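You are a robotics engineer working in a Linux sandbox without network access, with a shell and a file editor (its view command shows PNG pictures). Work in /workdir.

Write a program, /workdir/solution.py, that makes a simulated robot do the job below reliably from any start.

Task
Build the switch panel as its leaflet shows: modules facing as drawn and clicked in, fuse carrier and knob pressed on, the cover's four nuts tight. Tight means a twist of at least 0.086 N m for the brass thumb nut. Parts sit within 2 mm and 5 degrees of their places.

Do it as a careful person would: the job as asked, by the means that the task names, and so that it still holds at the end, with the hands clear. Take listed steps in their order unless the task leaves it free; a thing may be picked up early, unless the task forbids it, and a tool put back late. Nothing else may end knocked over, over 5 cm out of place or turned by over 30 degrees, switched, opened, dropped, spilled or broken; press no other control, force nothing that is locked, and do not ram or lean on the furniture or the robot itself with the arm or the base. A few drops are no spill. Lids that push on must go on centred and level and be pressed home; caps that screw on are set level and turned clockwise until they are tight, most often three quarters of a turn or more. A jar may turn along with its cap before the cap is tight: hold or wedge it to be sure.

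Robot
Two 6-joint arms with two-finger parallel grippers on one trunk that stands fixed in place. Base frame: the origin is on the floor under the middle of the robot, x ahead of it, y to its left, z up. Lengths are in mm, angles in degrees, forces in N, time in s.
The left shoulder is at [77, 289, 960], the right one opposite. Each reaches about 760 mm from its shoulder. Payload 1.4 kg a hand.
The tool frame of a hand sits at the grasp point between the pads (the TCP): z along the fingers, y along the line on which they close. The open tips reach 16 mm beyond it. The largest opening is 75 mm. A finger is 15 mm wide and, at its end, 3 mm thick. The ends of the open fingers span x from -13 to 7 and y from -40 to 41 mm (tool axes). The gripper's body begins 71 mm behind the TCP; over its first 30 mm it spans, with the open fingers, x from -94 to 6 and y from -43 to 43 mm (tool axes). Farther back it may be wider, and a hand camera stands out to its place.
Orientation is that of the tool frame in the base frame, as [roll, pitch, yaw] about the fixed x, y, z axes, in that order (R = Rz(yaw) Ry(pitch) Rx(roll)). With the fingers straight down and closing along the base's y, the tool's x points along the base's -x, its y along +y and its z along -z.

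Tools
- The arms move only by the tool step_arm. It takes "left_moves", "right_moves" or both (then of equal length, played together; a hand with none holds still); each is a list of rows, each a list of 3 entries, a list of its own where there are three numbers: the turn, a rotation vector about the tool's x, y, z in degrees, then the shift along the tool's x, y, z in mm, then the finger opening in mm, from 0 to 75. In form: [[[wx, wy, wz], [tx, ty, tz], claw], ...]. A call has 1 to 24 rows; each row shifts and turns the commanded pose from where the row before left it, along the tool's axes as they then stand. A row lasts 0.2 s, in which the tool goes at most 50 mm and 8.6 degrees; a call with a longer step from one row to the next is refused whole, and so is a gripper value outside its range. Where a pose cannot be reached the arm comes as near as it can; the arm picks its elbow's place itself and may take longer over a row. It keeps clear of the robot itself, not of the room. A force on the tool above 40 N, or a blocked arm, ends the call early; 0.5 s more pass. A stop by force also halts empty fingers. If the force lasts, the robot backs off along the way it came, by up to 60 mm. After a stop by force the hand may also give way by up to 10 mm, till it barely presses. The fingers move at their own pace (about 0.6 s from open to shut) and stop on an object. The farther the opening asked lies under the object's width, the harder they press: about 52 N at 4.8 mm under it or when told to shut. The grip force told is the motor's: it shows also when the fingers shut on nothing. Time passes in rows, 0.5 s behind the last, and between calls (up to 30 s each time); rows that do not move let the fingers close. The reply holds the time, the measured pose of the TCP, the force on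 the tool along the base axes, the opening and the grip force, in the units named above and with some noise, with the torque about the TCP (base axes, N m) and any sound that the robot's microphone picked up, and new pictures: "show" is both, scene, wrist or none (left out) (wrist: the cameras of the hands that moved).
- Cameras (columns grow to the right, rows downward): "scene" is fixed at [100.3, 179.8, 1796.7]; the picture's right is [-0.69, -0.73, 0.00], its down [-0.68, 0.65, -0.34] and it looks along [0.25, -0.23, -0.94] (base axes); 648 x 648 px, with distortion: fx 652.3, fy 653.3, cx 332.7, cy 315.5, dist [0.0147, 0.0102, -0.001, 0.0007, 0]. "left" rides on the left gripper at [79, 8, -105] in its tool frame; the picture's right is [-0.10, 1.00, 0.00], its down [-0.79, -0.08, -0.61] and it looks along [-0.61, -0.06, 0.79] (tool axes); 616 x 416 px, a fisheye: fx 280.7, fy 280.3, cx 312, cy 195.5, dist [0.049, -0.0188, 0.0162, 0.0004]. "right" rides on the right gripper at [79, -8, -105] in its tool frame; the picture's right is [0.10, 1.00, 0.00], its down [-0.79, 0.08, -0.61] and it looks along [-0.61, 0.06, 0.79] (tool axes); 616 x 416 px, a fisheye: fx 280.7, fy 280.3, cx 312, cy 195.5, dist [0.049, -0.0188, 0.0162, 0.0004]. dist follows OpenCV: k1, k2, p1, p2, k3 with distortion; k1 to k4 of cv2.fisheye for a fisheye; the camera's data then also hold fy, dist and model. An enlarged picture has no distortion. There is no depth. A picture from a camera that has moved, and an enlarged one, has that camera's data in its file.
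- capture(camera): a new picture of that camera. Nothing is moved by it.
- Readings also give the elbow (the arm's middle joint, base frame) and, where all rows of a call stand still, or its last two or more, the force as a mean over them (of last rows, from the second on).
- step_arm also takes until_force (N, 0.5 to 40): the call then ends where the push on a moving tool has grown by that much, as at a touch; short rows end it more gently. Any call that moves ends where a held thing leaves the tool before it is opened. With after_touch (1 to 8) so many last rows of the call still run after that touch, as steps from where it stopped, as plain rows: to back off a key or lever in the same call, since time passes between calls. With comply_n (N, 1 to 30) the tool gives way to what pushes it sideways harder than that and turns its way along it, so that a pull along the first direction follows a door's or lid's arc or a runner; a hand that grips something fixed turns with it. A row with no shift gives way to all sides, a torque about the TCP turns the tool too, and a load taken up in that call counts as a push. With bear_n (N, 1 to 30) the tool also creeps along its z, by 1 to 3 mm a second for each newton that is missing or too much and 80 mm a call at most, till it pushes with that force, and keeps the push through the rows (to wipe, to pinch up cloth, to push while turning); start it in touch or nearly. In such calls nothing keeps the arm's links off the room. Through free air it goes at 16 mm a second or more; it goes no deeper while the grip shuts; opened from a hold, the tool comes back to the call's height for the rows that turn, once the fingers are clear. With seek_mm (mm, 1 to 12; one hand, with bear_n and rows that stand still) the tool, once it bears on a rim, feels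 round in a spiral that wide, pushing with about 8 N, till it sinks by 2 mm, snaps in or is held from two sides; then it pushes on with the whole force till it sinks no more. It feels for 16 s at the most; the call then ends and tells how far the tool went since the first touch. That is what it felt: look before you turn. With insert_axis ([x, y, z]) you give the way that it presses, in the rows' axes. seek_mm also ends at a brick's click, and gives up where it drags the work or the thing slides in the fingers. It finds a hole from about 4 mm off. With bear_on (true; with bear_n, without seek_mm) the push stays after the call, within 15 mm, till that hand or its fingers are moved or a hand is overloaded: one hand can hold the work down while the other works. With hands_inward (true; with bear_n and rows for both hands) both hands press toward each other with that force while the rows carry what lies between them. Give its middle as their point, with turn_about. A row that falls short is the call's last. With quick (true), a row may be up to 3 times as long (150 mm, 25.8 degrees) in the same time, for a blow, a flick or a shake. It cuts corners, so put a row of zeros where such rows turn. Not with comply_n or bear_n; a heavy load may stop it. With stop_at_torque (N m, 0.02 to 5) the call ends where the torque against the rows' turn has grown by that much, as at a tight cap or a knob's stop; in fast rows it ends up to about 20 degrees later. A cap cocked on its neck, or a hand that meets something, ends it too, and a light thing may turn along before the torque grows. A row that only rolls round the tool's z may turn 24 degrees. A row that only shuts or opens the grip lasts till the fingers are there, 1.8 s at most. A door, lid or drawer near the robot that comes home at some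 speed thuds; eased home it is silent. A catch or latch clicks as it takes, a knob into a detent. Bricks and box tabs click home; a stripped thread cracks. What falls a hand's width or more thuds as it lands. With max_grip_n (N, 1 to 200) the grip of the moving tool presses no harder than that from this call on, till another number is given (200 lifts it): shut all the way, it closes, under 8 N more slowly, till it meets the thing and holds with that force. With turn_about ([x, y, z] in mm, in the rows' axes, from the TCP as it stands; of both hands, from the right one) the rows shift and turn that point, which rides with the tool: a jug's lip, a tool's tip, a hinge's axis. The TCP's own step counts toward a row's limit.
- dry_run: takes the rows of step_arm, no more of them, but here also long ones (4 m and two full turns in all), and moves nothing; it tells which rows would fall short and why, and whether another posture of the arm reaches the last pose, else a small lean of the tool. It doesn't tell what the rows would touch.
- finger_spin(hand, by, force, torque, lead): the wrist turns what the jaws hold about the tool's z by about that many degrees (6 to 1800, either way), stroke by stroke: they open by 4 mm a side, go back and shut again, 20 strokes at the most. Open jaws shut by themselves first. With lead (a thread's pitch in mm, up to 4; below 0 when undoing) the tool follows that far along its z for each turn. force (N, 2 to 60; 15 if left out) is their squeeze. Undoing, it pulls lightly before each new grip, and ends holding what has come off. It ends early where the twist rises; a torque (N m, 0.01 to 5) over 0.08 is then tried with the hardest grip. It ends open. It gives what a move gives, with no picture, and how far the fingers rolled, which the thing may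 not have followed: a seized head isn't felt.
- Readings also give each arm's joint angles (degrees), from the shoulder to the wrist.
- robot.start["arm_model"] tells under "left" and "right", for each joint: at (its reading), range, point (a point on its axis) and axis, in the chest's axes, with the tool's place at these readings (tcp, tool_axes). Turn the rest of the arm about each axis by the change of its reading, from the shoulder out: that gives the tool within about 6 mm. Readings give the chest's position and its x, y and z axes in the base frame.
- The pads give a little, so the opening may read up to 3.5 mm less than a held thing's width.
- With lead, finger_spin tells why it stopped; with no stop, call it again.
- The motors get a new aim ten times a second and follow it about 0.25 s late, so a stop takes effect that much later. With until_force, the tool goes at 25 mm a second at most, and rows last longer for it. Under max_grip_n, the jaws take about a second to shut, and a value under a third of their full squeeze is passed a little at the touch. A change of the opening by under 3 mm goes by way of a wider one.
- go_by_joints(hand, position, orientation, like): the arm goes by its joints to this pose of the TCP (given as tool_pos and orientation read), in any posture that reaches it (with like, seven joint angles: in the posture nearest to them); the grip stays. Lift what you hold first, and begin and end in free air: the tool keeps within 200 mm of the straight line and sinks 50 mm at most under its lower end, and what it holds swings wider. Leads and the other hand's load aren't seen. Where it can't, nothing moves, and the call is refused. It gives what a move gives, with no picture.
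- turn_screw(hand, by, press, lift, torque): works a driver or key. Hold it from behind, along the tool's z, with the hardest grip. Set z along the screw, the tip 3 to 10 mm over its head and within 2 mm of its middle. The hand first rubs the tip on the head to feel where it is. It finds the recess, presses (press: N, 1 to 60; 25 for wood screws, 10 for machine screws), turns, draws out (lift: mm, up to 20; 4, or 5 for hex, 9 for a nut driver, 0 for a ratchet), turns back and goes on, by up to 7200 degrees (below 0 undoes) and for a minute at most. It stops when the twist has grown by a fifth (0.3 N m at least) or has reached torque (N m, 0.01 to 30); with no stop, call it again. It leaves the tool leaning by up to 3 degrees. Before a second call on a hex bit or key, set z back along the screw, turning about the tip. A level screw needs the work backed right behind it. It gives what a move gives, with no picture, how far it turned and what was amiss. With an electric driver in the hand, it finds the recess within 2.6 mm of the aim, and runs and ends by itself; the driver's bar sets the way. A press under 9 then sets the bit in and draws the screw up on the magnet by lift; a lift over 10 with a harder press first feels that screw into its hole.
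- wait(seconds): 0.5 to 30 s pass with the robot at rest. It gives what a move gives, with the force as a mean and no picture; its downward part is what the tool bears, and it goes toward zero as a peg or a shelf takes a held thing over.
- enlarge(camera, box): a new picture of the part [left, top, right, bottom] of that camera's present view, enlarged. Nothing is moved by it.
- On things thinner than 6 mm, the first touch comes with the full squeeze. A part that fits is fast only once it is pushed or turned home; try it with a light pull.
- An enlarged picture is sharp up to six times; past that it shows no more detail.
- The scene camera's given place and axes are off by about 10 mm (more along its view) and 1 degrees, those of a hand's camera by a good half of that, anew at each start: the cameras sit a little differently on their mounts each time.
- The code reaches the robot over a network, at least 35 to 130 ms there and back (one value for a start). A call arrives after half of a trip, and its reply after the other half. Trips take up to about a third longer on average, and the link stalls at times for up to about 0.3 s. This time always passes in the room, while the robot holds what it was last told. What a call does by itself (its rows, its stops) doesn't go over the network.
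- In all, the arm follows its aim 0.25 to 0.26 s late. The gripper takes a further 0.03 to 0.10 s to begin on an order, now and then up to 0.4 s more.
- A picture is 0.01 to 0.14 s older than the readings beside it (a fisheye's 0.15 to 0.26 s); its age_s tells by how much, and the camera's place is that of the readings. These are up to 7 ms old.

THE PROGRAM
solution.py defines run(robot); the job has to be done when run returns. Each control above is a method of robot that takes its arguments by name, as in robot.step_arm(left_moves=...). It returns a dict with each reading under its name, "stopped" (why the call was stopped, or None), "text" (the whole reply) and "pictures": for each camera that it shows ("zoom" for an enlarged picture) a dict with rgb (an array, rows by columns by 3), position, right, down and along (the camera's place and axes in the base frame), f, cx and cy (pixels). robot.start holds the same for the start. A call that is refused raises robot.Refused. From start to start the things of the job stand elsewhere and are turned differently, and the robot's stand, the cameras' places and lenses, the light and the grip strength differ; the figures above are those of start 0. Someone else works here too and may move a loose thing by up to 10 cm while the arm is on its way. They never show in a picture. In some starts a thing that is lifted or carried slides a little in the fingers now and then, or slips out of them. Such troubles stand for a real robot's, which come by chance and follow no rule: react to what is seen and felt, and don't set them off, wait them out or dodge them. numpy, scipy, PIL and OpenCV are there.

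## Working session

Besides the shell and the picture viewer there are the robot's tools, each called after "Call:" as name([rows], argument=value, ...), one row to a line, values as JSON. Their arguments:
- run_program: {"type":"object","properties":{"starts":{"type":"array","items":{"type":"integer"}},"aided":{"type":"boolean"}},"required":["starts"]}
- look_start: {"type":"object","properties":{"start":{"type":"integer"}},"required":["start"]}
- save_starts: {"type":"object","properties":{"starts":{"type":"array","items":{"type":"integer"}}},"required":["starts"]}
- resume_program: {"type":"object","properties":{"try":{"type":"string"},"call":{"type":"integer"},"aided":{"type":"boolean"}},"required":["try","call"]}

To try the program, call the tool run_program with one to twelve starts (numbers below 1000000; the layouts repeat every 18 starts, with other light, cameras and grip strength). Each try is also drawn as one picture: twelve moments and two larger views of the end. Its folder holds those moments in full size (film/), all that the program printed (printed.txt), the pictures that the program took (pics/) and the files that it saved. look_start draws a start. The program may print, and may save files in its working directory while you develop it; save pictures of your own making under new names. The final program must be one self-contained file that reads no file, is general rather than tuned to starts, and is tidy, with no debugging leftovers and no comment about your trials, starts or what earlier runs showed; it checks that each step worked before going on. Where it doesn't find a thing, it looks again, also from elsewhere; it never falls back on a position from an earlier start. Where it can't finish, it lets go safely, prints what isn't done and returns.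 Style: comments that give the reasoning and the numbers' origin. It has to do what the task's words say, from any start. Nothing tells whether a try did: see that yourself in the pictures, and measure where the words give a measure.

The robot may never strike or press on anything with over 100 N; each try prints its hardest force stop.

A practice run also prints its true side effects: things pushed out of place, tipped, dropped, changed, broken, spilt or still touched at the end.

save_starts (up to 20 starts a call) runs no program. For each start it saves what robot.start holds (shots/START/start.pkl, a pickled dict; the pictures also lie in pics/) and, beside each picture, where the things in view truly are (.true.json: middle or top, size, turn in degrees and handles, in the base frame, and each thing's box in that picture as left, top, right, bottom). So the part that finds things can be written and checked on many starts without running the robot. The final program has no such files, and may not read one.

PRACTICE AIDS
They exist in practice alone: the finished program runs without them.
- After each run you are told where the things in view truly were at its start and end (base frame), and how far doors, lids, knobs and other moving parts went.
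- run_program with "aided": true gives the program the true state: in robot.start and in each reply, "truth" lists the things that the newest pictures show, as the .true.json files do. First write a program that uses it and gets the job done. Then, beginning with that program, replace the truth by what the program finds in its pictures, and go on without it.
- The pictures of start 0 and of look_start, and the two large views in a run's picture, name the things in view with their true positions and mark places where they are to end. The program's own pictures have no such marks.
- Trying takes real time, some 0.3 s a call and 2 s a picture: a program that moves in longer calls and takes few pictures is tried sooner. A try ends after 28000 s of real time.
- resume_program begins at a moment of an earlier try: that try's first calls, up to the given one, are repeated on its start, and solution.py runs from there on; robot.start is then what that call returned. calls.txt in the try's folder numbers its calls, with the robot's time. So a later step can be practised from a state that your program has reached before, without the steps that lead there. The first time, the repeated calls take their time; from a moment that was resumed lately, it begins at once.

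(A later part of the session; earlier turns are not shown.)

```bash
cd /workdir/dev; cat src/e_scene.py src/f_find.py
```

```text
# ----------------------------------------------------------------------------------------------
# What is where: one Kalman filter for the arms' reading errors and the poses of all things
# ----------------------------------------------------------------------------------------------

def carry(T):
    """Turns a small twist in some axes into the same motion in the axes that lie at T in them."""
    R, (x, y, z) = T[:3, :3].T, np.radians(T[:3, 3])
    return np.block([[R, R @ [[0, z, -y], [-z, 0, x], [y, -x, 0]]], [np.zeros((3, 3)), R]])


class Hand(Arm):
    """An arm with a model of how its true pose differs from its readings."""

    # For each joint: a fixed offset, a part that changes with the posture, the play, and the sag
    # under the hand's weight. Then the shoulder's place and the camera's seat on the hand.
    OFFSET, WANDER, SLACK, SAG, STAND, SEAT = (slice(a, b) for a, b in itertools.pairwise((0, 6, 12, 18, 24, 27, 33)))
    SPREAD = np.r_[1.5, 1.5, 1.5, 3.5, 2.5, 2.5, 0.2, 0.2, 0.2, 0.45, 0.35, 0.4, 0.4 * PLAY, 0, 0.7, 0.7, 1.5, 1.5, 0,
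                   10, 10, 8, 4, 4, 7, 0.6, 0.6, 0.6]

    def __init__(self, robot, side, first):
        super().__init__(robot, side)
        self.states = np.arange(first, first + len(self.SPREAD))
        self.errors = np.zeros(len(self.SPREAD))
        self.errors[self.SLACK] = PLAY
        self.lens = Picture(robot.start["pictures"][side])
        self.mount = inv(forward(self.sign, self.q)) @ self.lens.told
        self.seen_at = self.q.copy()
        # The gripper's body, which fills this patch of every picture, is a neutral grey.
        self.grey = np.median(self.lens.rgb[330:400, 230:400].reshape(-1, 3), axis=0) + 4.0

    def bump(self, change):
        self.errors = self.errors + change

    def factors(self, q, sense):
        """What the four kinds of joint error are multiplied by at these readings."""
        weight = forward(self.sign, q + np.r_[np.zeros((1, 6)), 0.01 * np.eye(6)])[:, 2] @ [-44, 0, -120, 1]
        lever = (weight[0] - weight[1:]) / np.radians(0.01) / 300
        # The hand's weight takes up the play of a joint that it turns; else the link trails the motor.
        return np.array([np.ones(6), np.full(6, self.nearness(q)), np.clip(lever / 0.04 - sense, -1, 1), lever])

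    def nearness(self, q):
        return np.exp(-np.linalg.norm(q - self.seen_at) / 40)

    def joint_error(self, q, sense):
        return (self.factors(q, sense) * self.errors[:24].reshape(4, 6)).sum(0)

    @property
    def T(self):
        """The tool's true pose."""
        return shift(*self.errors[self.STAND]) @ forward(self.sign, self.q + self.joint_error(self.q, self.sense))

    @property
    def eye(self):
        """The camera's true pose in the tool's axes."""
        return self.mount @ untwist(self.errors[self.SEAT])

    def rough_reading(self, T):
        """The joint readings for true tool poses (any array of them), to within a degree."""
        return backward(self.sign, shift(*-self.errors[self.STAND]) @ T) - self.errors[self.OFFSET]

    def rough_links(self, q):
        return [shift(*self.errors[self.STAND]) @ T for T in links(self.sign, q + self.errors[self.OFFSET])]

    def reading(self, T, sense=0):
        q = self.rough_reading(T)
        if spare(q) < -1:
            raise Trouble(f"a pose is out of the {self.side} arm's reach")
        return q + self.errors[self.OFFSET] - self.joint_error(q, sense)

    def lower(self, T, rise=16.0, within=0.8, tries=3):
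        """Come down onto the pose T from above, each joint slowly and from a known side.

        Friction and play then act alike each time, so what one approach misses by, the next makes
        good. Joints that a descent hardly turns are given a run-up.
        """
        run = self.reading(T) - self.reading(shift(z=rise) @ T)
        J = jacobian(self.sign, self.reading(T))[:3]
        way = np.where(run < 0, -1.0, 1.0)
        way[[0, 4, 5]] = 1, -np.sign(J[:, 0] @ J[:, 4]), 1  # so that the run-ups partly cancel
        run = way * np.maximum(np.abs(run), 2 * PLAY + 0.9)
        run[1] -= max(0.0, rise + J[2] @ run) / J[2, 1]
        goal = self.reading(T, way)
        for _ in range(tries):
            self.follow([goal - left * run for left in (1, 1, 0.7, 0.42, 0.22, 0.09, 0.02, 0, 0)])
            self.learn()
            if np.linalg.norm(J @ (self.q - goal) * [1, 1, 0.4]) < within:
                break

    def slide(self, way, step=4.0):
        """Move straight by this vector (base axes) from where the last move was to end."""
        T = shift(*self.errors[self.STAND]) @ forward(self.sign, self.goal + self.errors[self.OFFSET])
        shares = np.linspace(0, 1, 2 + int(np.linalg.norm(way) / step))[1:]
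        self.follow([self.rough_reading(shift(*share * np.array(way)) @ T) for share in shares])

    @property
    def short(self):
        """How far (base axes) the tool stands from where the last move was to end."""
        return forward(self.sign, self.q)[:3, 3] - forward(self.sign, self.goal)[:3, 3]


class Thing:
    """Something with a pose T on its parent: a hand, another thing, or (None) the room."""

    def __init__(self, kind, states):
        self.kind, self.states = kind, states
        self.model = base_model() if kind == "base" else cover_model() if kind == "cover" else part_model(kind)
        self.local, self.parent, self.known = np.eye(4), None, False

    def bump(self, change):
        self.local = self.local @ untwist(change)

    @property
    def T(self):
        return self.local if self.parent is None else self.parent.T @ self.local


class Scene:
    # What a picture cannot tell however sharp it is: the models are only so exact.
    FLOOR = np.diag([0.1, 0.1, 0.25, 0.25, 0.25, 0.1]) ** 2

    def __init__(self, robot):
        size = len(Hand.SPREAD)
        self.hands = [Hand(robot, "right", 0), Hand(robot, "left", size)]
        kinds = ["base", "cover"] + [kind for kind, _, _ in LEAFLET] + ["knob", "carrier"] + ["nut"] * len(STUDS)
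        self.things = [Thing(kind, 2 * size + 6 * k + np.arange(6)) for k, kind in enumerate(kinds)]
        self.base, self.cover = self.things[:2]
        self.P = np.diag(np.r_[Hand.SPREAD, Hand.SPREAD, np.zeros(6 * len(kinds))] ** 2)

    @property
    def known(self):
        return [thing for thing in self.things if thing.known]

    def held(self, hand):
        return next((thing for thing in self.known if thing.parent is hand), None)

    def put(self, thing, T, parent, spread):
        """Start afresh with a thing at pose T in the room."""
        thing.parent, thing.local, thing.known = parent, T if parent is None else inv(parent.T) @ T, True
        self.P[thing.states], self.P[:, thing.states] = 0, 0
        self.loosen(thing, spread)

    def fix(self, thing, seat):
        """A thing that sits in its seat is a part of the base from now on."""
        self.base.model.add(thing.model, seat)
        self.things.remove(thing)
        self.fixed = getattr(self, "fixed", []) + [(thing.kind, seat)]  #DEV

    def loosen(self, thing, spread):
        """The thing may have moved by this much (sideways, up, tilt, turn)."""
        R = np.kron(np.eye(2), thing.T[:3, :3])
        self.P[np.ix_(thing.states, thing.states)] += R.T @ np.diag(np.array(spread)[[0, 0, 1, 2, 2, 3]] ** 2.0) @ R

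    def arrive(self, hand):
        """Before a picture: the part of the error that changes with the posture is partly forgotten."""
        moved = np.abs(hand.q - hand.seen_at).max() > 0.15
        kept, states = hand.nearness(hand.q) * (0.9 if moved else 0.99), hand.states[Hand.WANDER]
        hand.errors[Hand.WANDER] *= kept
        self.P[states] *= kept
        self.P[:, states] *= kept
        self.P[states, states] += (1 - kept ** 2) * Hand.SPREAD[Hand.WANDER] ** 2
        hand.seen_at = hand.q.copy()

    def expect(self, hand, thing):
        """The thing's pose in the hand's camera (None: the hand's own), and its change with each state."""
        H, local = np.zeros((6, len(self.P))), np.eye(4)
        while isinstance(thing, Thing):
            H[:, thing.states] = carry(local)
            local, thing = thing.local @ local, thing.parent or "room"
        if thing == "room":
            tool, factors = hand.T, hand.factors(hand.q, hand.sense)
            J = np.kron(np.eye(2), tool[:3, :3].T) @ jacobian(hand.sign, hand.q + hand.joint_error(hand.q, hand.sense))
            H[:, hand.states[Hand.STAND]] = -carry(local)[:, :3]
            local = inv(tool) @ local
            H[:, hand.states[:24]] = -np.tile(carry(local) @ J, 4) * factors.ravel()
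        T = inv(hand.eye) @ local
        H[:, hand.states[Hand.SEAT]] = -carry(T)
        return T, H

    def doubt(self, H):
        return H @ self.P @ H.T + self.FLOOR

    def absorb(self, hand, thing, fit, limit=30.0):
        """Take in a fit, unless it is too far (chi squared over limit) from what was expected."""
        total = np.zeros(len(self.P))
        for round_ in range(3):
            T, H = self.expect(hand, thing)
            S = self.doubt(H)
            gain = np.linalg.inv(fit.info @ S + np.eye(6))
            pull = gain @ (fit.info @ (twist(inv(T) @ fit.T) + H @ total) + fit.gradient)
            fit.chi = getattr(fit, "chi", pull @ S @ pull)  #DEV
            if round_ == 0 and pull @ S @ pull > limit:
                return False
            change = self.P @ H.T @ pull - total
            total += change
            for owner in self.hands + self.things:
                owner.bump(change[owner.states])
        PH = self.P @ H.T
        self.P = self.P - PH @ gain @ fit.info @ PH.T
        self.P = (self.P + self.P.T) / 2
        return True


class View:
    """A picture from a hand's camera, with what is known of the scene."""

    def __init__(self, scene, hand, data):
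        self.scene, self.hand, self.picture = scene, hand, Picture(data)
        self.fingers, self.body = hand_models(hand.width)
        scene.arrive(hand)

    @property
    def camera(self):
        return self.hand.T @ self.hand.eye

    def screens(self, but=None, near=None):
        """The solids that may hide a thing or a place, in the camera's axes, a little larger than life."""
        solids = [moved_solid(inv(self.hand.eye), planes, 1.2) for planes in self.body.solids]
        seen_from = inv(self.camera)
        near, size = (near, 35) if but is None else (but.T[:3, 3], but.model.radius)
        for thing in self.scene.known:
            if thing is not but and np.linalg.norm(thing.T[:3, 3] - near) < thing.model.radius + size + 60:
                # What a thing rests on, or what rests on it, hides it only with its true size.
                margin = -0.5 if but is not None and (but.parent is thing or thing.parent is but) else 0.8
                solids += [moved_solid(seen_from @ thing.T, planes, margin) for planes in thing.model.solids]
        return solids

    def in_sight(self, points):
        """Which of these points lie in the picture, not behind the hand, and not at too flat a slant."""
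        X = apply(inv(self.camera), points)
        free = self.picture.inside(self.picture.project(X), 8) & (unit(self.camera[:3, 3] - points)[:, 2] > 0.3)
        for planes in self.body.solids:
            free &= ~hidden(X, np.zeros(3), moved_solid(inv(self.hand.eye), planes, 2.0))
        return free

    def shows(self, thing):
        """The share of a thing that is in sight."""
        return self.in_sight(apply(thing.T, thing.model.edges["point"][::5])).mean()

    def clear_at(self, point):
        """Whether a part at this point would show whole, and steeply enough to read its marks."""
        return self.in_sight(at(circle(74, *point[:2], 10), point[2] + 5)).all() and unit(self.camera[:3, 3] - point)[2] > 0.6

    def fit(self, thing, guess=None):
        """Fit a thing (None: the fingers), searching as far as its place is in doubt, or round a guess."""
        model, screens = (self.fingers, ()) if thing is None else (thing.model, self.screens(thing))
        prior, H = self.scene.expect(self.hand, thing)
        S = self.scene.doubt(H)
        T, spread = (prior, 2.5 * np.sqrt(np.diag(S))) if guess is None else (inv(self.camera) @ guess, np.repeat([20, 6], 3))
        reach, swing = spread[:3].max(), np.radians(spread[3:].max()) * min(model.radius, 100)
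        starts = [T]
        if reach + swing > 6:
            # The fingers are slid across the view at several depths, other things over the table.
            if thing is None:
                axes, poses = np.eye(3)[:2], [shift(*unit(T[:3, 3]) * depth) @ T for depth in np.linspace(-reach, reach, 7)]
            else:
                axes = self.camera[:2, :3]
                count = 1 + 2 * int(min(swing / max(1.5, reach / 7), 8))
                poses = [T @ pose(from_rotvec(thing.T[2, :3] * angle))
                         for angle in (np.arange(count) - count // 2) * 2 * spread[3:].max() / count]
            starts = [found for _, found in scan(model, poses, self.picture, axes, max(reach, 6), screens, 3)] or starts
        far = np.clip((reach + swing) / (1 if starts[0] is T else 4), 2, 8)
        fits = [fit_edges(model, start, self.picture, 4 * S, screens, np.geomspace(far, 0.6, 3 + int(far / 3)), prior) for start in starts]
        return max(fits, key=lambda fit: fit.share)

    def track(self, thing, least=0.55):
        """Refine a thing's pose, and with it the arm's; tells whether it was found."""
        fit = self.fit(thing)
        before = self.scene.expect(self.hand, thing)[0]  #DEV
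        found = fit.share > least and fit.count >= 20 and self.scene.absorb(self.hand, thing, fit)
        track_log(self, thing, fit, before, found)  #DEV
        return found
# ----------------------------------------------------------------------------------------------
# Finding things whose place is not known
# ----------------------------------------------------------------------------------------------

def ramp(value, low, high):
    return np.clip((value - low) / (high - low), 0, 1)


def colours(rgb, grey):
    """How much each pixel looks like each kind of surface (0 to 1).

    Against the gripper's grey, log(red / blue) is about -0.37 on the table, under -0.9 on the fuse
    carrier, 0 on white, grey and black, and over 0.5 on brown, red, yellow and brass.
    """
    red, green, blue = np.moveaxis(np.log((rgb + 4.0) / grey), -1, 0)
    warm, reddish = red - blue, red - green
    table = ramp(warm, -0.12, -0.24) * ramp(warm, -0.85, -0.65) * ramp(blue - green, 0.0, 0.06)
    yellow = ramp(green - blue, 0.2, 0.4) * ramp(reddish - 0.6 * warm, 0.0, -0.1) * ramp(warm, 0.2, 0.4)
    return {"table": table, "solid": 1 - table, "neutral": ramp(np.abs(warm), 0.25, 0.13), "blue": ramp(warm, -0.65, -0.85),
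            "yellow": yellow, "brown": ramp(reddish, 0.12, 0.25) * (1 - yellow), "warm": ramp(warm, 0.2, 0.4)}


class Plan:
    """A view redrawn as from straight above, true for things at height z."""

    LOW, HIGH = np.array([130.0, -650]), np.array([870.0, 650])  # all that the arms can reach

    def __init__(self, view, z, step, without=()):
        self.step = step
        x, y = np.meshgrid(*(np.arange(a, b, step) for a, b in zip(self.LOW, self.HIGH)), indexing="ij")
        X = apply(inv(view.camera), np.stack([x, y, np.full_like(x, z)], -1))
        uv = view.picture.project(X)
        covered = cv2.dilate(silhouette(view, [(view.body, view.hand.T)] + [(thing.model, thing.T) for thing in without]), np.ones((7, 7)))
        covered = cv2.remap(covered, uv.astype(np.float32), None, cv2.INTER_NEAREST)
        self.known = ((X[..., 2] > 50) & view.picture.inside(uv) & (covered == 0)).astype(np.float32)
        self.maps = {name: (value * self.known).astype(np.float32)
                     for name, value in colours(view.picture.sample(uv), view.hand.grey).items()}

    def place(self, index):
        return self.LOW + self.step * np.asarray(index)

    def mean(self, name, kernel, doubt=0.15):
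        """A map's mean under a kernel, over the pixels in view; a share doubt counts as unlike."""
        kernel = kernel / kernel.sum()
        seen, total = (cv2.filter2D(m, -1, kernel, borderType=cv2.BORDER_CONSTANT) for m in (self.known, self.maps[name]))
        return np.maximum(total, 0) / (doubt + (1 - doubt) * np.maximum(seen, 0))


def silhouette(view, placed):
    """A mask of where these (model, pose) pairs show in the picture."""
    mask = np.zeros(view.picture.rgb.shape[:2], np.uint8)
    for model, T in placed:
        for corners in model.corners:
            X = apply(inv(view.camera) @ T, corners)
            if len(X) <= 8:  # the fisheye bends long edges
                X = (X[:, None, None] + np.linspace(0, 0.5, 4)[:, None] * (X - X[:, None])[:, :, None]).reshape(-1, 3)
            uv = view.picture.project(X[X[:, 2] > 5])
            if len(uv) > 2:
                cv2.fillConvexPoly(mask, cv2.convexHull(np.clip(uv, -4000, 4000).astype(np.int32)), 1)
    return mask


# The two large things as seen from above: the height of their top and its colours, outermost first.
DRAWINGS = {
    "base": (DECK, [("neutral", rectangle(270, 165))] + [("warm", rectangle(178, 38, 0, y)) for y in (-ROW, ROW)]),
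    "cover": (COVER_REST + COVER_THICKNESS, [("solid", rectangle(277, 173)), ("brown", rectangle(277, 173))]
              + [("table", rectangle(181, 47, 0, y)) for y in (-ROW, ROW)]),
}


def locate_large(view, kind):
    """The likeliest pose of the base or the cover by its colours (to half a turn), and its score."""
    height, drawing = DRAWINGS[kind]
    plan, best = Plan(view, TABLE + height, 5.0), (0.0, None)
    names = list(dict.fromkeys(name for name, _ in drawing))
    for yaw in range(0, 180, 4):
        canvas = np.zeros((71, 71), np.uint8)
        for name, outline in drawing:
            corners = (outline @ turn("z", yaw)[:2, :2].T / plan.step + 35)[:, ::-1]
            cv2.fillConvexPoly(canvas, np.round(corners * 16).astype(np.int32), names.index(name) + 1, shift=4)
        score = np.prod([plan.mean(name, (canvas == k + 1).astype(np.float32), 0.3)
                         for k, name in enumerate(names) if (canvas == k + 1).any()], axis=0)
        if score.max() > best[0]:
            index = np.unravel_index(score.argmax(), score.shape)
            best = score.max(), flat(*plan.place(index), TABLE + (COVER_REST if kind == "cover" else 0), yaw)
    return best


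def find_large(view, thing):
    """Find the base or the cover by its colours, then by its edges; tells whether that worked."""
    score, rough = locate_large(view, thing.kind)
    if score < 0.2:
        return False
    if thing.known:  # it is the arm that is in doubt
        fit = view.fit(thing, rough @ flat(0, 0, 0, 180 * round((yaw_of(thing.T) - yaw_of(rough)) / 180)))
        return fit.share > 0.7 and view.scene.absorb(view.hand, thing, fit)
    fits = []
    for flip in range(0, SYMMETRY[thing.kind], 180):  # the slots tell which way round the base lies
        view.scene.put(thing, rough @ flat(0, 0, 0, flip), None, (30, 0.2, 0.1, 6))
        fits.append((view.fit(thing, thing.T), thing.local))
    fits.sort(key=lambda entry: -entry[0].share)
    fit, thing.local = fits[0]
    log("large", thing.kind, round(score, 2), [(round(f.share, 2), f.count) for f, _ in fits])  #DEV
    thing.known = (fit.share > max([0.7] + [other.share + 0.04 for other, _ in fits[1:]]) and fit.count > 120
                   and view.scene.absorb(view.hand, thing, fit))
    return thing.known


def blobs(view, room):
    """The middles of the patches on the table that are of a part's size and no known thing."""
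    plan = Plan(view, TABLE + 15, 2.0, view.scene.known)
    solid = cv2.morphologyEx((plan.maps["solid"] > 0.5).astype(np.uint8), cv2.MORPH_CLOSE, np.ones((3, 3)))
    depth = cv2.GaussianBlur(cv2.distanceTransform(solid, cv2.DIST_L2, 5), (0, 0), 1.0) * plan.step
    ring = np.zeros((41, 41), np.float32)
    cv2.circle(ring, (20, 20), 18, 1, 4)
    peaks = (depth == cv2.dilate(depth, np.ones((13, 13)))) & (depth > 5) & (depth < 34) & (plan.mean("table", ring, 0.05) > 0.25)
    found = []
    for index in sorted(np.argwhere(peaks), key=lambda index: -depth[tuple(index)]):
        point = np.r_[plan.place(index), TABLE + 15]
        if room.holds(point) and all(np.linalg.norm(point - other) > 22 for other in found):
            found.append(point)
    return found


def identify(view, point, kinds):
    """Which of these kinds of part stands near a point: (score, kind, fit), the best first."""
    camera, screens, picture = view.camera, view.screens(near=point), view.picture
    table, light = colours(picture.smooth, view.hand.grey)["table"], picture.smooth.mean(2)
    clear = 1 - silhouette(view, [(view.body, view.hand.T)] + [(thing.model, thing.T) for thing in view.scene.known])
    rim = int(2.5 * picture.f[0] / np.linalg.norm(point - camera[:3, 3])) | 1
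    # The table's own colour at this place; dark or blue parts are told from it by brightness and hue.
    usual = np.median(picture.smooth[table >= min(0.9, table.max())], axis=0) + 4
    ratio = (picture.smooth + 4) / usual
    bare = table * ramp(ratio.mean(2), 0.5, 0.75) * ramp(ratio[..., 2] / ratio[..., 0], 1.3, 1.15)
    results = []
    for kind in kinds:
        model, ray = part_model(kind), point - camera[:3, 3]
        x, y, _ = point + ray * (TABLE + model.height / 2 - point[2]) / ray[2]
        # The outline is sought first; the marks then tell which of its equal turns is right.
        period = 90 if WIDTH.get(kind) == WIDE else min(180, SYMMETRY[kind])
        poses = [inv(camera) @ flat(x, y, TABLE, yaw) for yaw in range(0, max(period, 1), 10)]
        for _, T in scan(model, poses, picture, camera[:2, :3], 15, screens, 1):
            for yaw in range(0, SYMMETRY[kind], period) if period else (0,):
                fit = fit_edges(model, T @ flat(0, 0, 0, yaw), picture, (6, 6, 6, 2, 2, 8), screens, (3, 1.5, 0.8, 0.6))
                inner = silhouette(view, [(model, camera @ fit.T)])
                outer = (cv2.dilate(inner, np.ones((3 * rim, 3 * rim))) - cv2.dilate(inner, np.ones((rim, rim)))) * clear
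                filled = ((1 - bare) * inner * clear).sum() / (inner.sum() + 1)
                alone = ramp((table * outer).sum() / (outer.sum() + 1), 0.2, 0.6)
                white = ((light > 1.5 * usual.mean()) * inner).sum() / (inner.sum() + 1)
                tone = 1 if kind not in WIDTH else ramp(white, 0.35, 0.15) if kind in GREY else ramp(white, 0.05, 0.2)
                results.append((fit.share * np.sqrt(fit.details) * filled * alone * tone, kind, fit))
                fit.why = np.array([fit.share, fit.details, filled, alone, white])  #DEV
    return sorted(results, key=lambda entry: -entry[0])
```

```bash
cd /workdir/dev; cat src/g_plan.py src/g_take.py
```

```text
# ----------------------------------------------------------------------------------------------
# Planning: where a hand may go
# ----------------------------------------------------------------------------------------------

def box(low, high, T=np.eye(4)):
    """A box as the pose of its middle and its half sizes."""
    low, high = np.array(low, float), np.array(high, float)
    return T @ shift(*(low + high) / 2), (high - low) / 2


def boxes_of(thing, T=None):
    return [box(corners.min(0), corners.max(0), thing.T if T is None else T) for corners in thing.model.corners]


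def corners_of(thing, T=None):
    return apply(thing.T if T is None else T, np.concatenate(thing.model.corners))


class Room:
    """The furniture, measured from the table's front left corner, which is read off the pictures."""

    DEPTH = 445.0  # a wall stands behind the table and another at its left end
    PLINTH = (290.0, -680.0, -225.0)  # front, right and left end of the block that the leaflet leans on

    def __init__(self):
        self.table = self.seen = 0.0
        self.corner = np.array([200.0, 420.0])  # until it is seen: as near as can be

    def learn(self, view):
        plan = Plan(view, TABLE, 5.0, view.scene.known)
        self.table, self.seen = np.maximum(self.table, plan.maps["table"]), np.maximum(self.seen, plan.known)
        x, y = np.meshgrid(np.arange(-40, self.DEPTH + 40, plan.step), np.arange(-1000, 40, plan.step), indexing="ij")
        drawing = np.where(self.on_table(x, y), 1, -1).astype(np.float32)
        score = cv2.filter2D(2 * self.table - self.seen, -1, drawing, anchor=(200, 8), borderType=cv2.BORDER_CONSTANT)
        self.corner = plan.place(np.unravel_index(score.argmax(), score.shape))

    def on_table(self, x, y, margin=0.0):
        front, right, left = self.PLINTH
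        return ((x >= margin) & (x < self.DEPTH - margin) & (y < -margin)
                & ~((x >= front - margin) & (y >= right - margin) & (y < left + margin)))

    def holds(self, point, margin=0.0):
        return self.on_table(*(point[:2] - self.corner), margin)

    def boxes(self):
        far, corner, (front, right, left) = 2000, shift(*self.corner, TABLE), self.PLINTH
        board = corner @ pose(turn("y", 17), (front + 3, 0, 40))
        return [box((-far, -far, -far), (far, far, 0), corner),
                box((self.DEPTH - 3, -far, 0), (far, far, far), corner),
                box((self.DEPTH - 35, -far, 220), (far, far, far), corner),  # the window's sill
                box((-far, 5, 0), (far, far, far), corner),
                box((front, right + 2, 0), (far, left, 40), corner),
                box((0, right + 6, 0), (12, left, 330), board),  # the leaflet
                box((0, right + 60, 0), (far, left, 330), board)]  # and what props it


@functools.cache
def hand_balls(opening):
    """Balls (x, y, z, radius) in the tool's axes that outline the hand; the larger include a margin."""
    heights, backs, thicknesses = np.array(FINGER_SLICES)[::-1].T
    balls = [(x, side * (opening / 2 + y * np.interp(z, heights, thicknesses)), z, 0.5 + (FINGER_TIP - z) / 25)
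             for z in (FINGER_TIP, 10, 3, -5, -15, -28, -43, -58)
             for x in np.linspace(np.interp(z, heights, backs), FINGER_FRONT, 3) for y in (0, 1) for side in (-1, 1)]
    balls += [(x, y, z, 5) for x in np.linspace(-94, 6, 5) for y in (-43, -15, 15, 43) for z in (-71, -101)]  # the body
    return np.array(balls + [(85, -8, -113, 18), (85, 8, -113, 18), (45, 0, -118, 14), (-44, 0, -125, 50)])  # camera, its stalk, motor


class Planner:
    def __init__(self, scene, room):
        self.scene, self.room = scene, room

    def obstacles(self, hand, but=None, parked=True):
        things = [thing for thing in self.scene.known if thing is not but and thing.parent is not hand]
        boxes = self.room.boxes() + [one for thing in things for one in boxes_of(thing)]
        # Other people's things stand beyond the last of the parts on the right.
        boxes.append(box((0, -2000, 0), (2000, min([-500] + [thing.T[1, 3] for thing in things]) - 60, TABLE + 110)))
        # The robot keeps some 20 mm from the plate that its arms stand on, and from their feet.
        boxes += [box((-200, -520, 790), (182, 520, 888))] + [box((-50, y - 70, 800), (140, y + 70, 1030)) for y in (-300, 300)]
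        for other in self.scene.hands:
            if other is not hand:
                balls = self.balls(other, backward(other.sign, parking(other)) if parked else other.q, 75)
                boxes.append(box((balls[:, :3] - balls[:, 3:]).min(0), (balls[:, :3] + balls[:, 3:]).max(0)))
        return boxes

    def balls(self, hand, q, opening, load=None):
        """The balls of hand and wrist, and the corners of a load (tool axes), at these readings."""
        _, pitch, swing, tool = hand.rough_links(q)
        on_tool = hand_balls(round(opening))
        if load is not None:
            on_tool = np.r_[on_tool, np.c_[load, np.ones(len(load))]]
        sets = []
        for T, balls in ((tool, on_tool), (swing, np.array([(25, 0, 0, 48), (-20, 0, 0, 48)])), (pitch, np.array([(0, 0, 0, 52)]))):
            middles = balls[:, :3] @ np.swapaxes(T[..., :3, :3], -1, -2) + T[..., None, :3, 3]
            sets.append(np.concatenate([middles, np.broadcast_to(balls[:, 3:], middles.shape[:-1] + (1,))], -1))
        return np.concatenate(sets, -2)

    def gaps(self, hand, q, opening, boxes, load=None):
        """The least distance between the hand and the boxes (up to 40 mm) for each row of readings."""
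        balls = self.balls(hand, q, opening, load)
        rows, gaps = balls.reshape(-1, 4), np.full(balls[..., 0].size, 40.0)
        bottoms = rows[:, 2] - rows[:, 3]
        for T, half in boxes:
            near = np.flatnonzero(bottoms < T[2, 3] + np.abs(T[2, :3]) @ half + 40)
            x, y, z = np.abs(T[:3, :3].T @ (rows[near, :3] - T[:3, 3]).T) - half[:, None]
            gaps[near] = np.minimum(gaps[near], np.maximum(np.maximum(x, y), z) - rows[near, 3])
        return gaps.reshape(balls.shape[:-1]).min(-1)

    def costs(self, hand, stages, opening, boxes):
        """How awkward each row of tool poses is, over all its stages; infinite where it can't be done."""
        q = hand.rough_reading(np.array(stages))
        # Near full stretch a millimetre takes degrees of the elbow, so that keeps a larger reserve.
        left = np.minimum(spare(q) - 4, np.nan_to_num(q[..., 2] - 28, nan=-1)).min(0)
        cost = np.full(left.shape, np.inf)
        if (left > 0).any():
            gap = self.gaps(hand, q[:, left > 0], opening, boxes).min(0)
            cost[left > 0] = np.where(gap > 0, 1.5 * ramp(gap, 8, 0) ** 2 + 2 * ramp(left[left > 0], 22, 0) ** 2, np.inf)
        return cost

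    def route(self, hand, goal, opening):
        """Joint readings that lead to goal clear of everything, drawn up and back as far as need be."""
        held = self.scene.held(hand)
        load = None if held is None else corners_of(held, held.local)
        boxes, ends = self.obstacles(hand, parked=False), np.array([hand.q, goal])
        at_ends = self.gaps(hand, ends, opening, boxes, load)
        tools, best = hand.rough_links(ends)[-1], (-np.inf, None)
        home = backward(hand.sign, parking(hand))
        for rise, back in ((0, 0), (25, 0), (25, 30), (60, 15), (60, 70), (110, 40), (110, 120)):
            inward = unit([60, -300 * hand.sign, 0] - tools[:, :3, 3] * [1, 1, 0])
            up = [hand.rough_reading(shift(*back * way + UP * rise) @ T) for way, T in zip(inward, tools)]
            for stops in ([up[0], up[1]], [up[0], (up[0] + up[1] + home) / 3, up[1]], [up[0], home, up[1]]):
                path = np.array([hand.q] + stops + [goal])
                if spare(path[1:-1]).min() < 0:
                    continue
                q = np.concatenate([np.linspace(a, b, 2 + int(np.abs(a - b).max() / 3)) for a, b in zip(path, path[1:])])
                # Fast moves stray by some 15 mm; less is asked only near an end that has less itself.
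                off = np.abs(q[:, None] - ends).max(2)
                worst = (self.gaps(hand, q, opening, boxes, load) - np.minimum(18, (at_ends - 2 + off).min(1))).min()
                if worst >= 0:
                    return path[1:]
                best = max(best, (worst, path[1:]), key=lambda entry: entry[0])
        if best[0] < -12:
            raise Trouble(f"the {hand.side} arm finds no free way")
        return best[1]

    def viewpoint(self, hand, point, distance=270.0, turned=0.0):
        """A tool pose from which the camera looks down at a point, which shows above the fingers."""
        azimuth = np.degrees(np.arctan2(point[1] + 300 * hand.sign, point[0] - 60))
        poses, liking = [], []
        for slant, swing, farther in itertools.product(range(5, 65, 10), range(-90, 91, 15), (0, 50, 110)):
            R = turn("z", azimuth + swing) @ turn("y", 15 - slant) @ DOWN
            eye = point - (distance + farther) * turn("z", azimuth + swing) @ turn("y", -slant) @ -UP
            poses.append(pose(R, eye - R @ hand.mount[:3, 3]))
            liking.append(((slant - 15) / 25) ** 2 + ((swing - turned) / 45) ** 2 + farther / 60)
        grown = [(T, half + 20) for T, half in self.obstacles(hand)]
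        cost = self.costs(hand, [poses], 75, grown) + liking
        return poses[cost.argmin()] if np.isfinite(cost.min()) else None


def parking(hand):
    return pose(DOWN, (250, -300 * hand.sign, 965))
# ----------------------------------------------------------------------------------------------
# Planning: how to take a thing so that it can be put where it belongs
# ----------------------------------------------------------------------------------------------

# For each kind: the height down to which the fingers reach, and its size there in x and y.
GRIPS = {**{kind: (BODY + 3.5, width, LENGTH) for kind, width in WIDTH.items()},
         "carrier": (13.0, 16.0, 32.0), "knob": (5.0, 23.8, 23.8), "nut": (5.5, 19.0, 19.0), "cover": (0.0, 0.0, COVER_BAR)}
LEANS = np.arange(-30, 56, 5)  # beyond these the gripper's body or the camera would come down to the table
LOOSE = 7.0  # the fingers open this much to let go


def tip_pose(R, x, y, z):
    """The tool's pose with the fingertips' lowest corner at height z and their middle over (x, y)."""
    lowest = min((R @ [edge, 0, FINGER_TIP])[2] for edge in (FINGER_SLICES[0][1], FINGER_FRONT))
    return pose(R, np.r_[([x, y, 0] - R @ [0.3, 0, 13.0])[:2], z - lowest])


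def standoff(T):
    """Where the tool waits before it comes down to the pose T."""
    return shift(z=25) @ T @ shift(z=-45)


@functools.cache
def grasps(kind, inset=0):
    """Tool poses in a thing's axes (heading by lean); for each heading the thing's size between the
    pads and across them. With an inset the fingers stay that far short of the thing's middle."""
    low, *sizes = GRIPS[kind]
    headings = np.arange(0, 360, 180 if kind == "cover" else 90 if SYMMETRY[kind] else 15)
    poses = [[flat(0, 0, 0, heading) @ tip_pose(turn("y", -lean) @ DOWN, -inset, 0, low) for lean in LEANS]
             for heading in headings]
    return (np.array(poses), *np.array([sizes[::-1] if heading % 180 == 0 else sizes for heading in headings]).T)


def opening_for(width, skew):
    """Wide enough to pass a thing by 8 mm on either side."""
    return np.minimum(75, (width + 22 * np.sin(np.radians(abs(skew)))) / np.cos(np.radians(skew)) + 16)


@dataclasses.dataclass
class Move:
    """A hand takes a thing and brings it to the target pose.

    grasp is the tool's pose in the thing's axes once the fingers have turned the thing by skew.
    """
    cost: float
    hand: Hand
    thing: Thing
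    grasp: np.ndarray
    width: float
    skew: float
    target: np.ndarray


class Mover(Planner):
    def grasp_costs(self, hand, thing, T, openings, depth=0.0, inset=0):
        """The cost of each grasp on a thing at pose T, which is let go that depth short of it."""
        poses, boxes = T @ grasps(thing.kind, inset)[0], self.obstacles(hand, thing)
        cost = np.full(poses.shape[:2], np.inf)
        for opening in set(openings) - {0}:
            low = shift(z=depth) @ poses[openings == opening]
            cost[openings == opening] = self.costs(hand, [low, shift(z=30) @ low, standoff(low)], opening, boxes)
        return cost

    def pick_costs(self, hand, thing):
        """The cost of each grasp where the thing lies, and the skew and inset that it takes.

        Next to a wall or at the end of the reach, the fingers may come askew or short of the middle.
        """
        _, widths, lengths = grasps(thing.kind)
        variants = [(0, 0)] + list(itertools.product((0, -15, 15, -30, 30), (0, 8)))[1:] * (thing.kind in (*WIDTH, "carrier"))
        costs = []
        for skew, inset in variants:
            on_face = (inset + widths / 2 * np.tan(np.radians(abs(skew))) + 4.5 <= lengths / 2) | (not costs)
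            costs.append(self.grasp_costs(hand, thing, thing.T @ flat(0, 0, 0, skew), opening_for(widths, skew) * on_face, 0, inset)
                         + abs(skew) / 12 + inset / 8 + (LEANS / 50) ** 2)
        return np.min(costs, 0), np.array(variants)[np.argmin(costs, 0)]

    def seat_costs(self, hand, thing, T, depth):
        """The cost of each grasp at the seat; the flatter the camera looks, the worse it judges."""
        cost = self.grasp_costs(hand, thing, T, grasps(thing.kind)[1] + LOOSE, depth)
        return cost + np.where(LEANS > 40, np.inf, (LEANS / (15 if thing.kind == "cover" else 24)) ** 2)

    def best_move(self, hand, thing, picks, put, T, turns=None):
        """The cheapest grasp for picking up and for putting down at T, or at T after one of the turns."""
        (pick, variants), step = picks, 360 // len(put)
        options = [(turned, pick + np.roll(put, -turned // step, 0)) for turned in turns or range(0, 360, SYMMETRY[thing.kind] or step)]
        turned, cost = min(options, key=lambda option: option[1].min())
        index = np.unravel_index(cost.argmin(), cost.shape)
        skew, inset = variants[index]
        poses, widths, _ = grasps(thing.kind, inset)
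        return Move(cost.min(), hand, thing, poses[index], widths[index[0]], skew, T @ flat(0, 0, 0, turned))

    def free_spots(self, thing, count=12):
        """Places on the table, spread apart, with room for a part and the fingers."""
        grid = np.stack(np.meshgrid(np.arange(200, 620, 15), np.arange(-470, 420, 15), [TABLE]), -1).reshape(-1, 3)
        room = np.where(self.room.on_table(*(grid[:, :2] - self.room.corner).T, 40), 70.0, 0)
        for other in self.scene.known:
            for T, half in boxes_of(other) * (other is not thing):
                room = np.minimum(room, np.linalg.norm(np.maximum(np.abs(apply(inv(T), grid)) - half, 0)[:, :2], axis=1))
        reach = [np.linalg.norm(grid[:, :2] - [60, -300 * hand.sign], axis=1) for hand in self.scene.hands]
        liking, spots = room - 0.1 * np.max(reach, 0) - 0.5 * np.maximum(np.min(reach, 0) - 470, 0), []
        liking[room < 45] = -np.inf
        while len(spots) < count and np.isfinite(liking.max()):
            spots.append(grid[liking.argmax()])
            liking[np.linalg.norm(grid - spots[-1], axis=1) < 55] = -np.inf
        return spots

    def plan(self, things, T, depth):
        """The next move that brings one of these like things to the pose T, and whether it ends there.

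        If no grasp suits both ends, the thing is first set down on the table, turned or nearer to the
        other hand, so that one does.
        """
        hands, kind = self.scene.hands, things[0].kind
        seats = {hand: self.seat_costs(hand, things[0], T, depth) for hand in hands}
        picks = {(hand, thing): self.pick_costs(hand, thing) for hand in hands for thing in things}
        best = min((self.best_move(hand, thing, pick, seats[hand], T) for (hand, thing), pick in picks.items()),
                   key=lambda move: move.cost)
        cost, direct, relay = best.cost, best, 2.5  # a move more costs about as much as a lean of 35 degrees
        if kind == "cover" or cost < relay + 1:
            return best, True
        thing = min(things, key=lambda thing: min(picks[hand, thing][0].min() for hand in hands))
        widths = grasps(kind)[1]
        for spot, yaw in itertools.product(self.free_spots(thing), (0, 30, 60) if SYMMETRY[kind] else (0,)):
            there = flat(*spot, yaw)
            costs = {hand: self.grasp_costs(hand, thing, there, opening_for(widths, 0)) + (LEANS / 50) ** 2 for hand in hands}
            for turned in range(0, 360, 360 // len(widths)):
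                onward = min(self.best_move(hand, thing, (np.roll(costs[hand], -turned * len(widths) // 360, 0), 0 * picks[hand, thing][1]),
                                            seats[hand], T).cost for hand in hands)
                for hand in hands:
                    move = self.best_move(hand, thing, picks[hand, thing], costs[hand], there, [turned])
                    # With no way on from there, a place with more room may still be a step forward.
                    total = move.cost + relay + min(onward, 30 + np.linalg.norm(spot - T[:3, 3]) / 50)
                    if total < cost:
                        cost, best = total, move
        if not np.isfinite(cost):
            raise Trouble(f"no hand can take the {kind}")
        return best, best is direct
```

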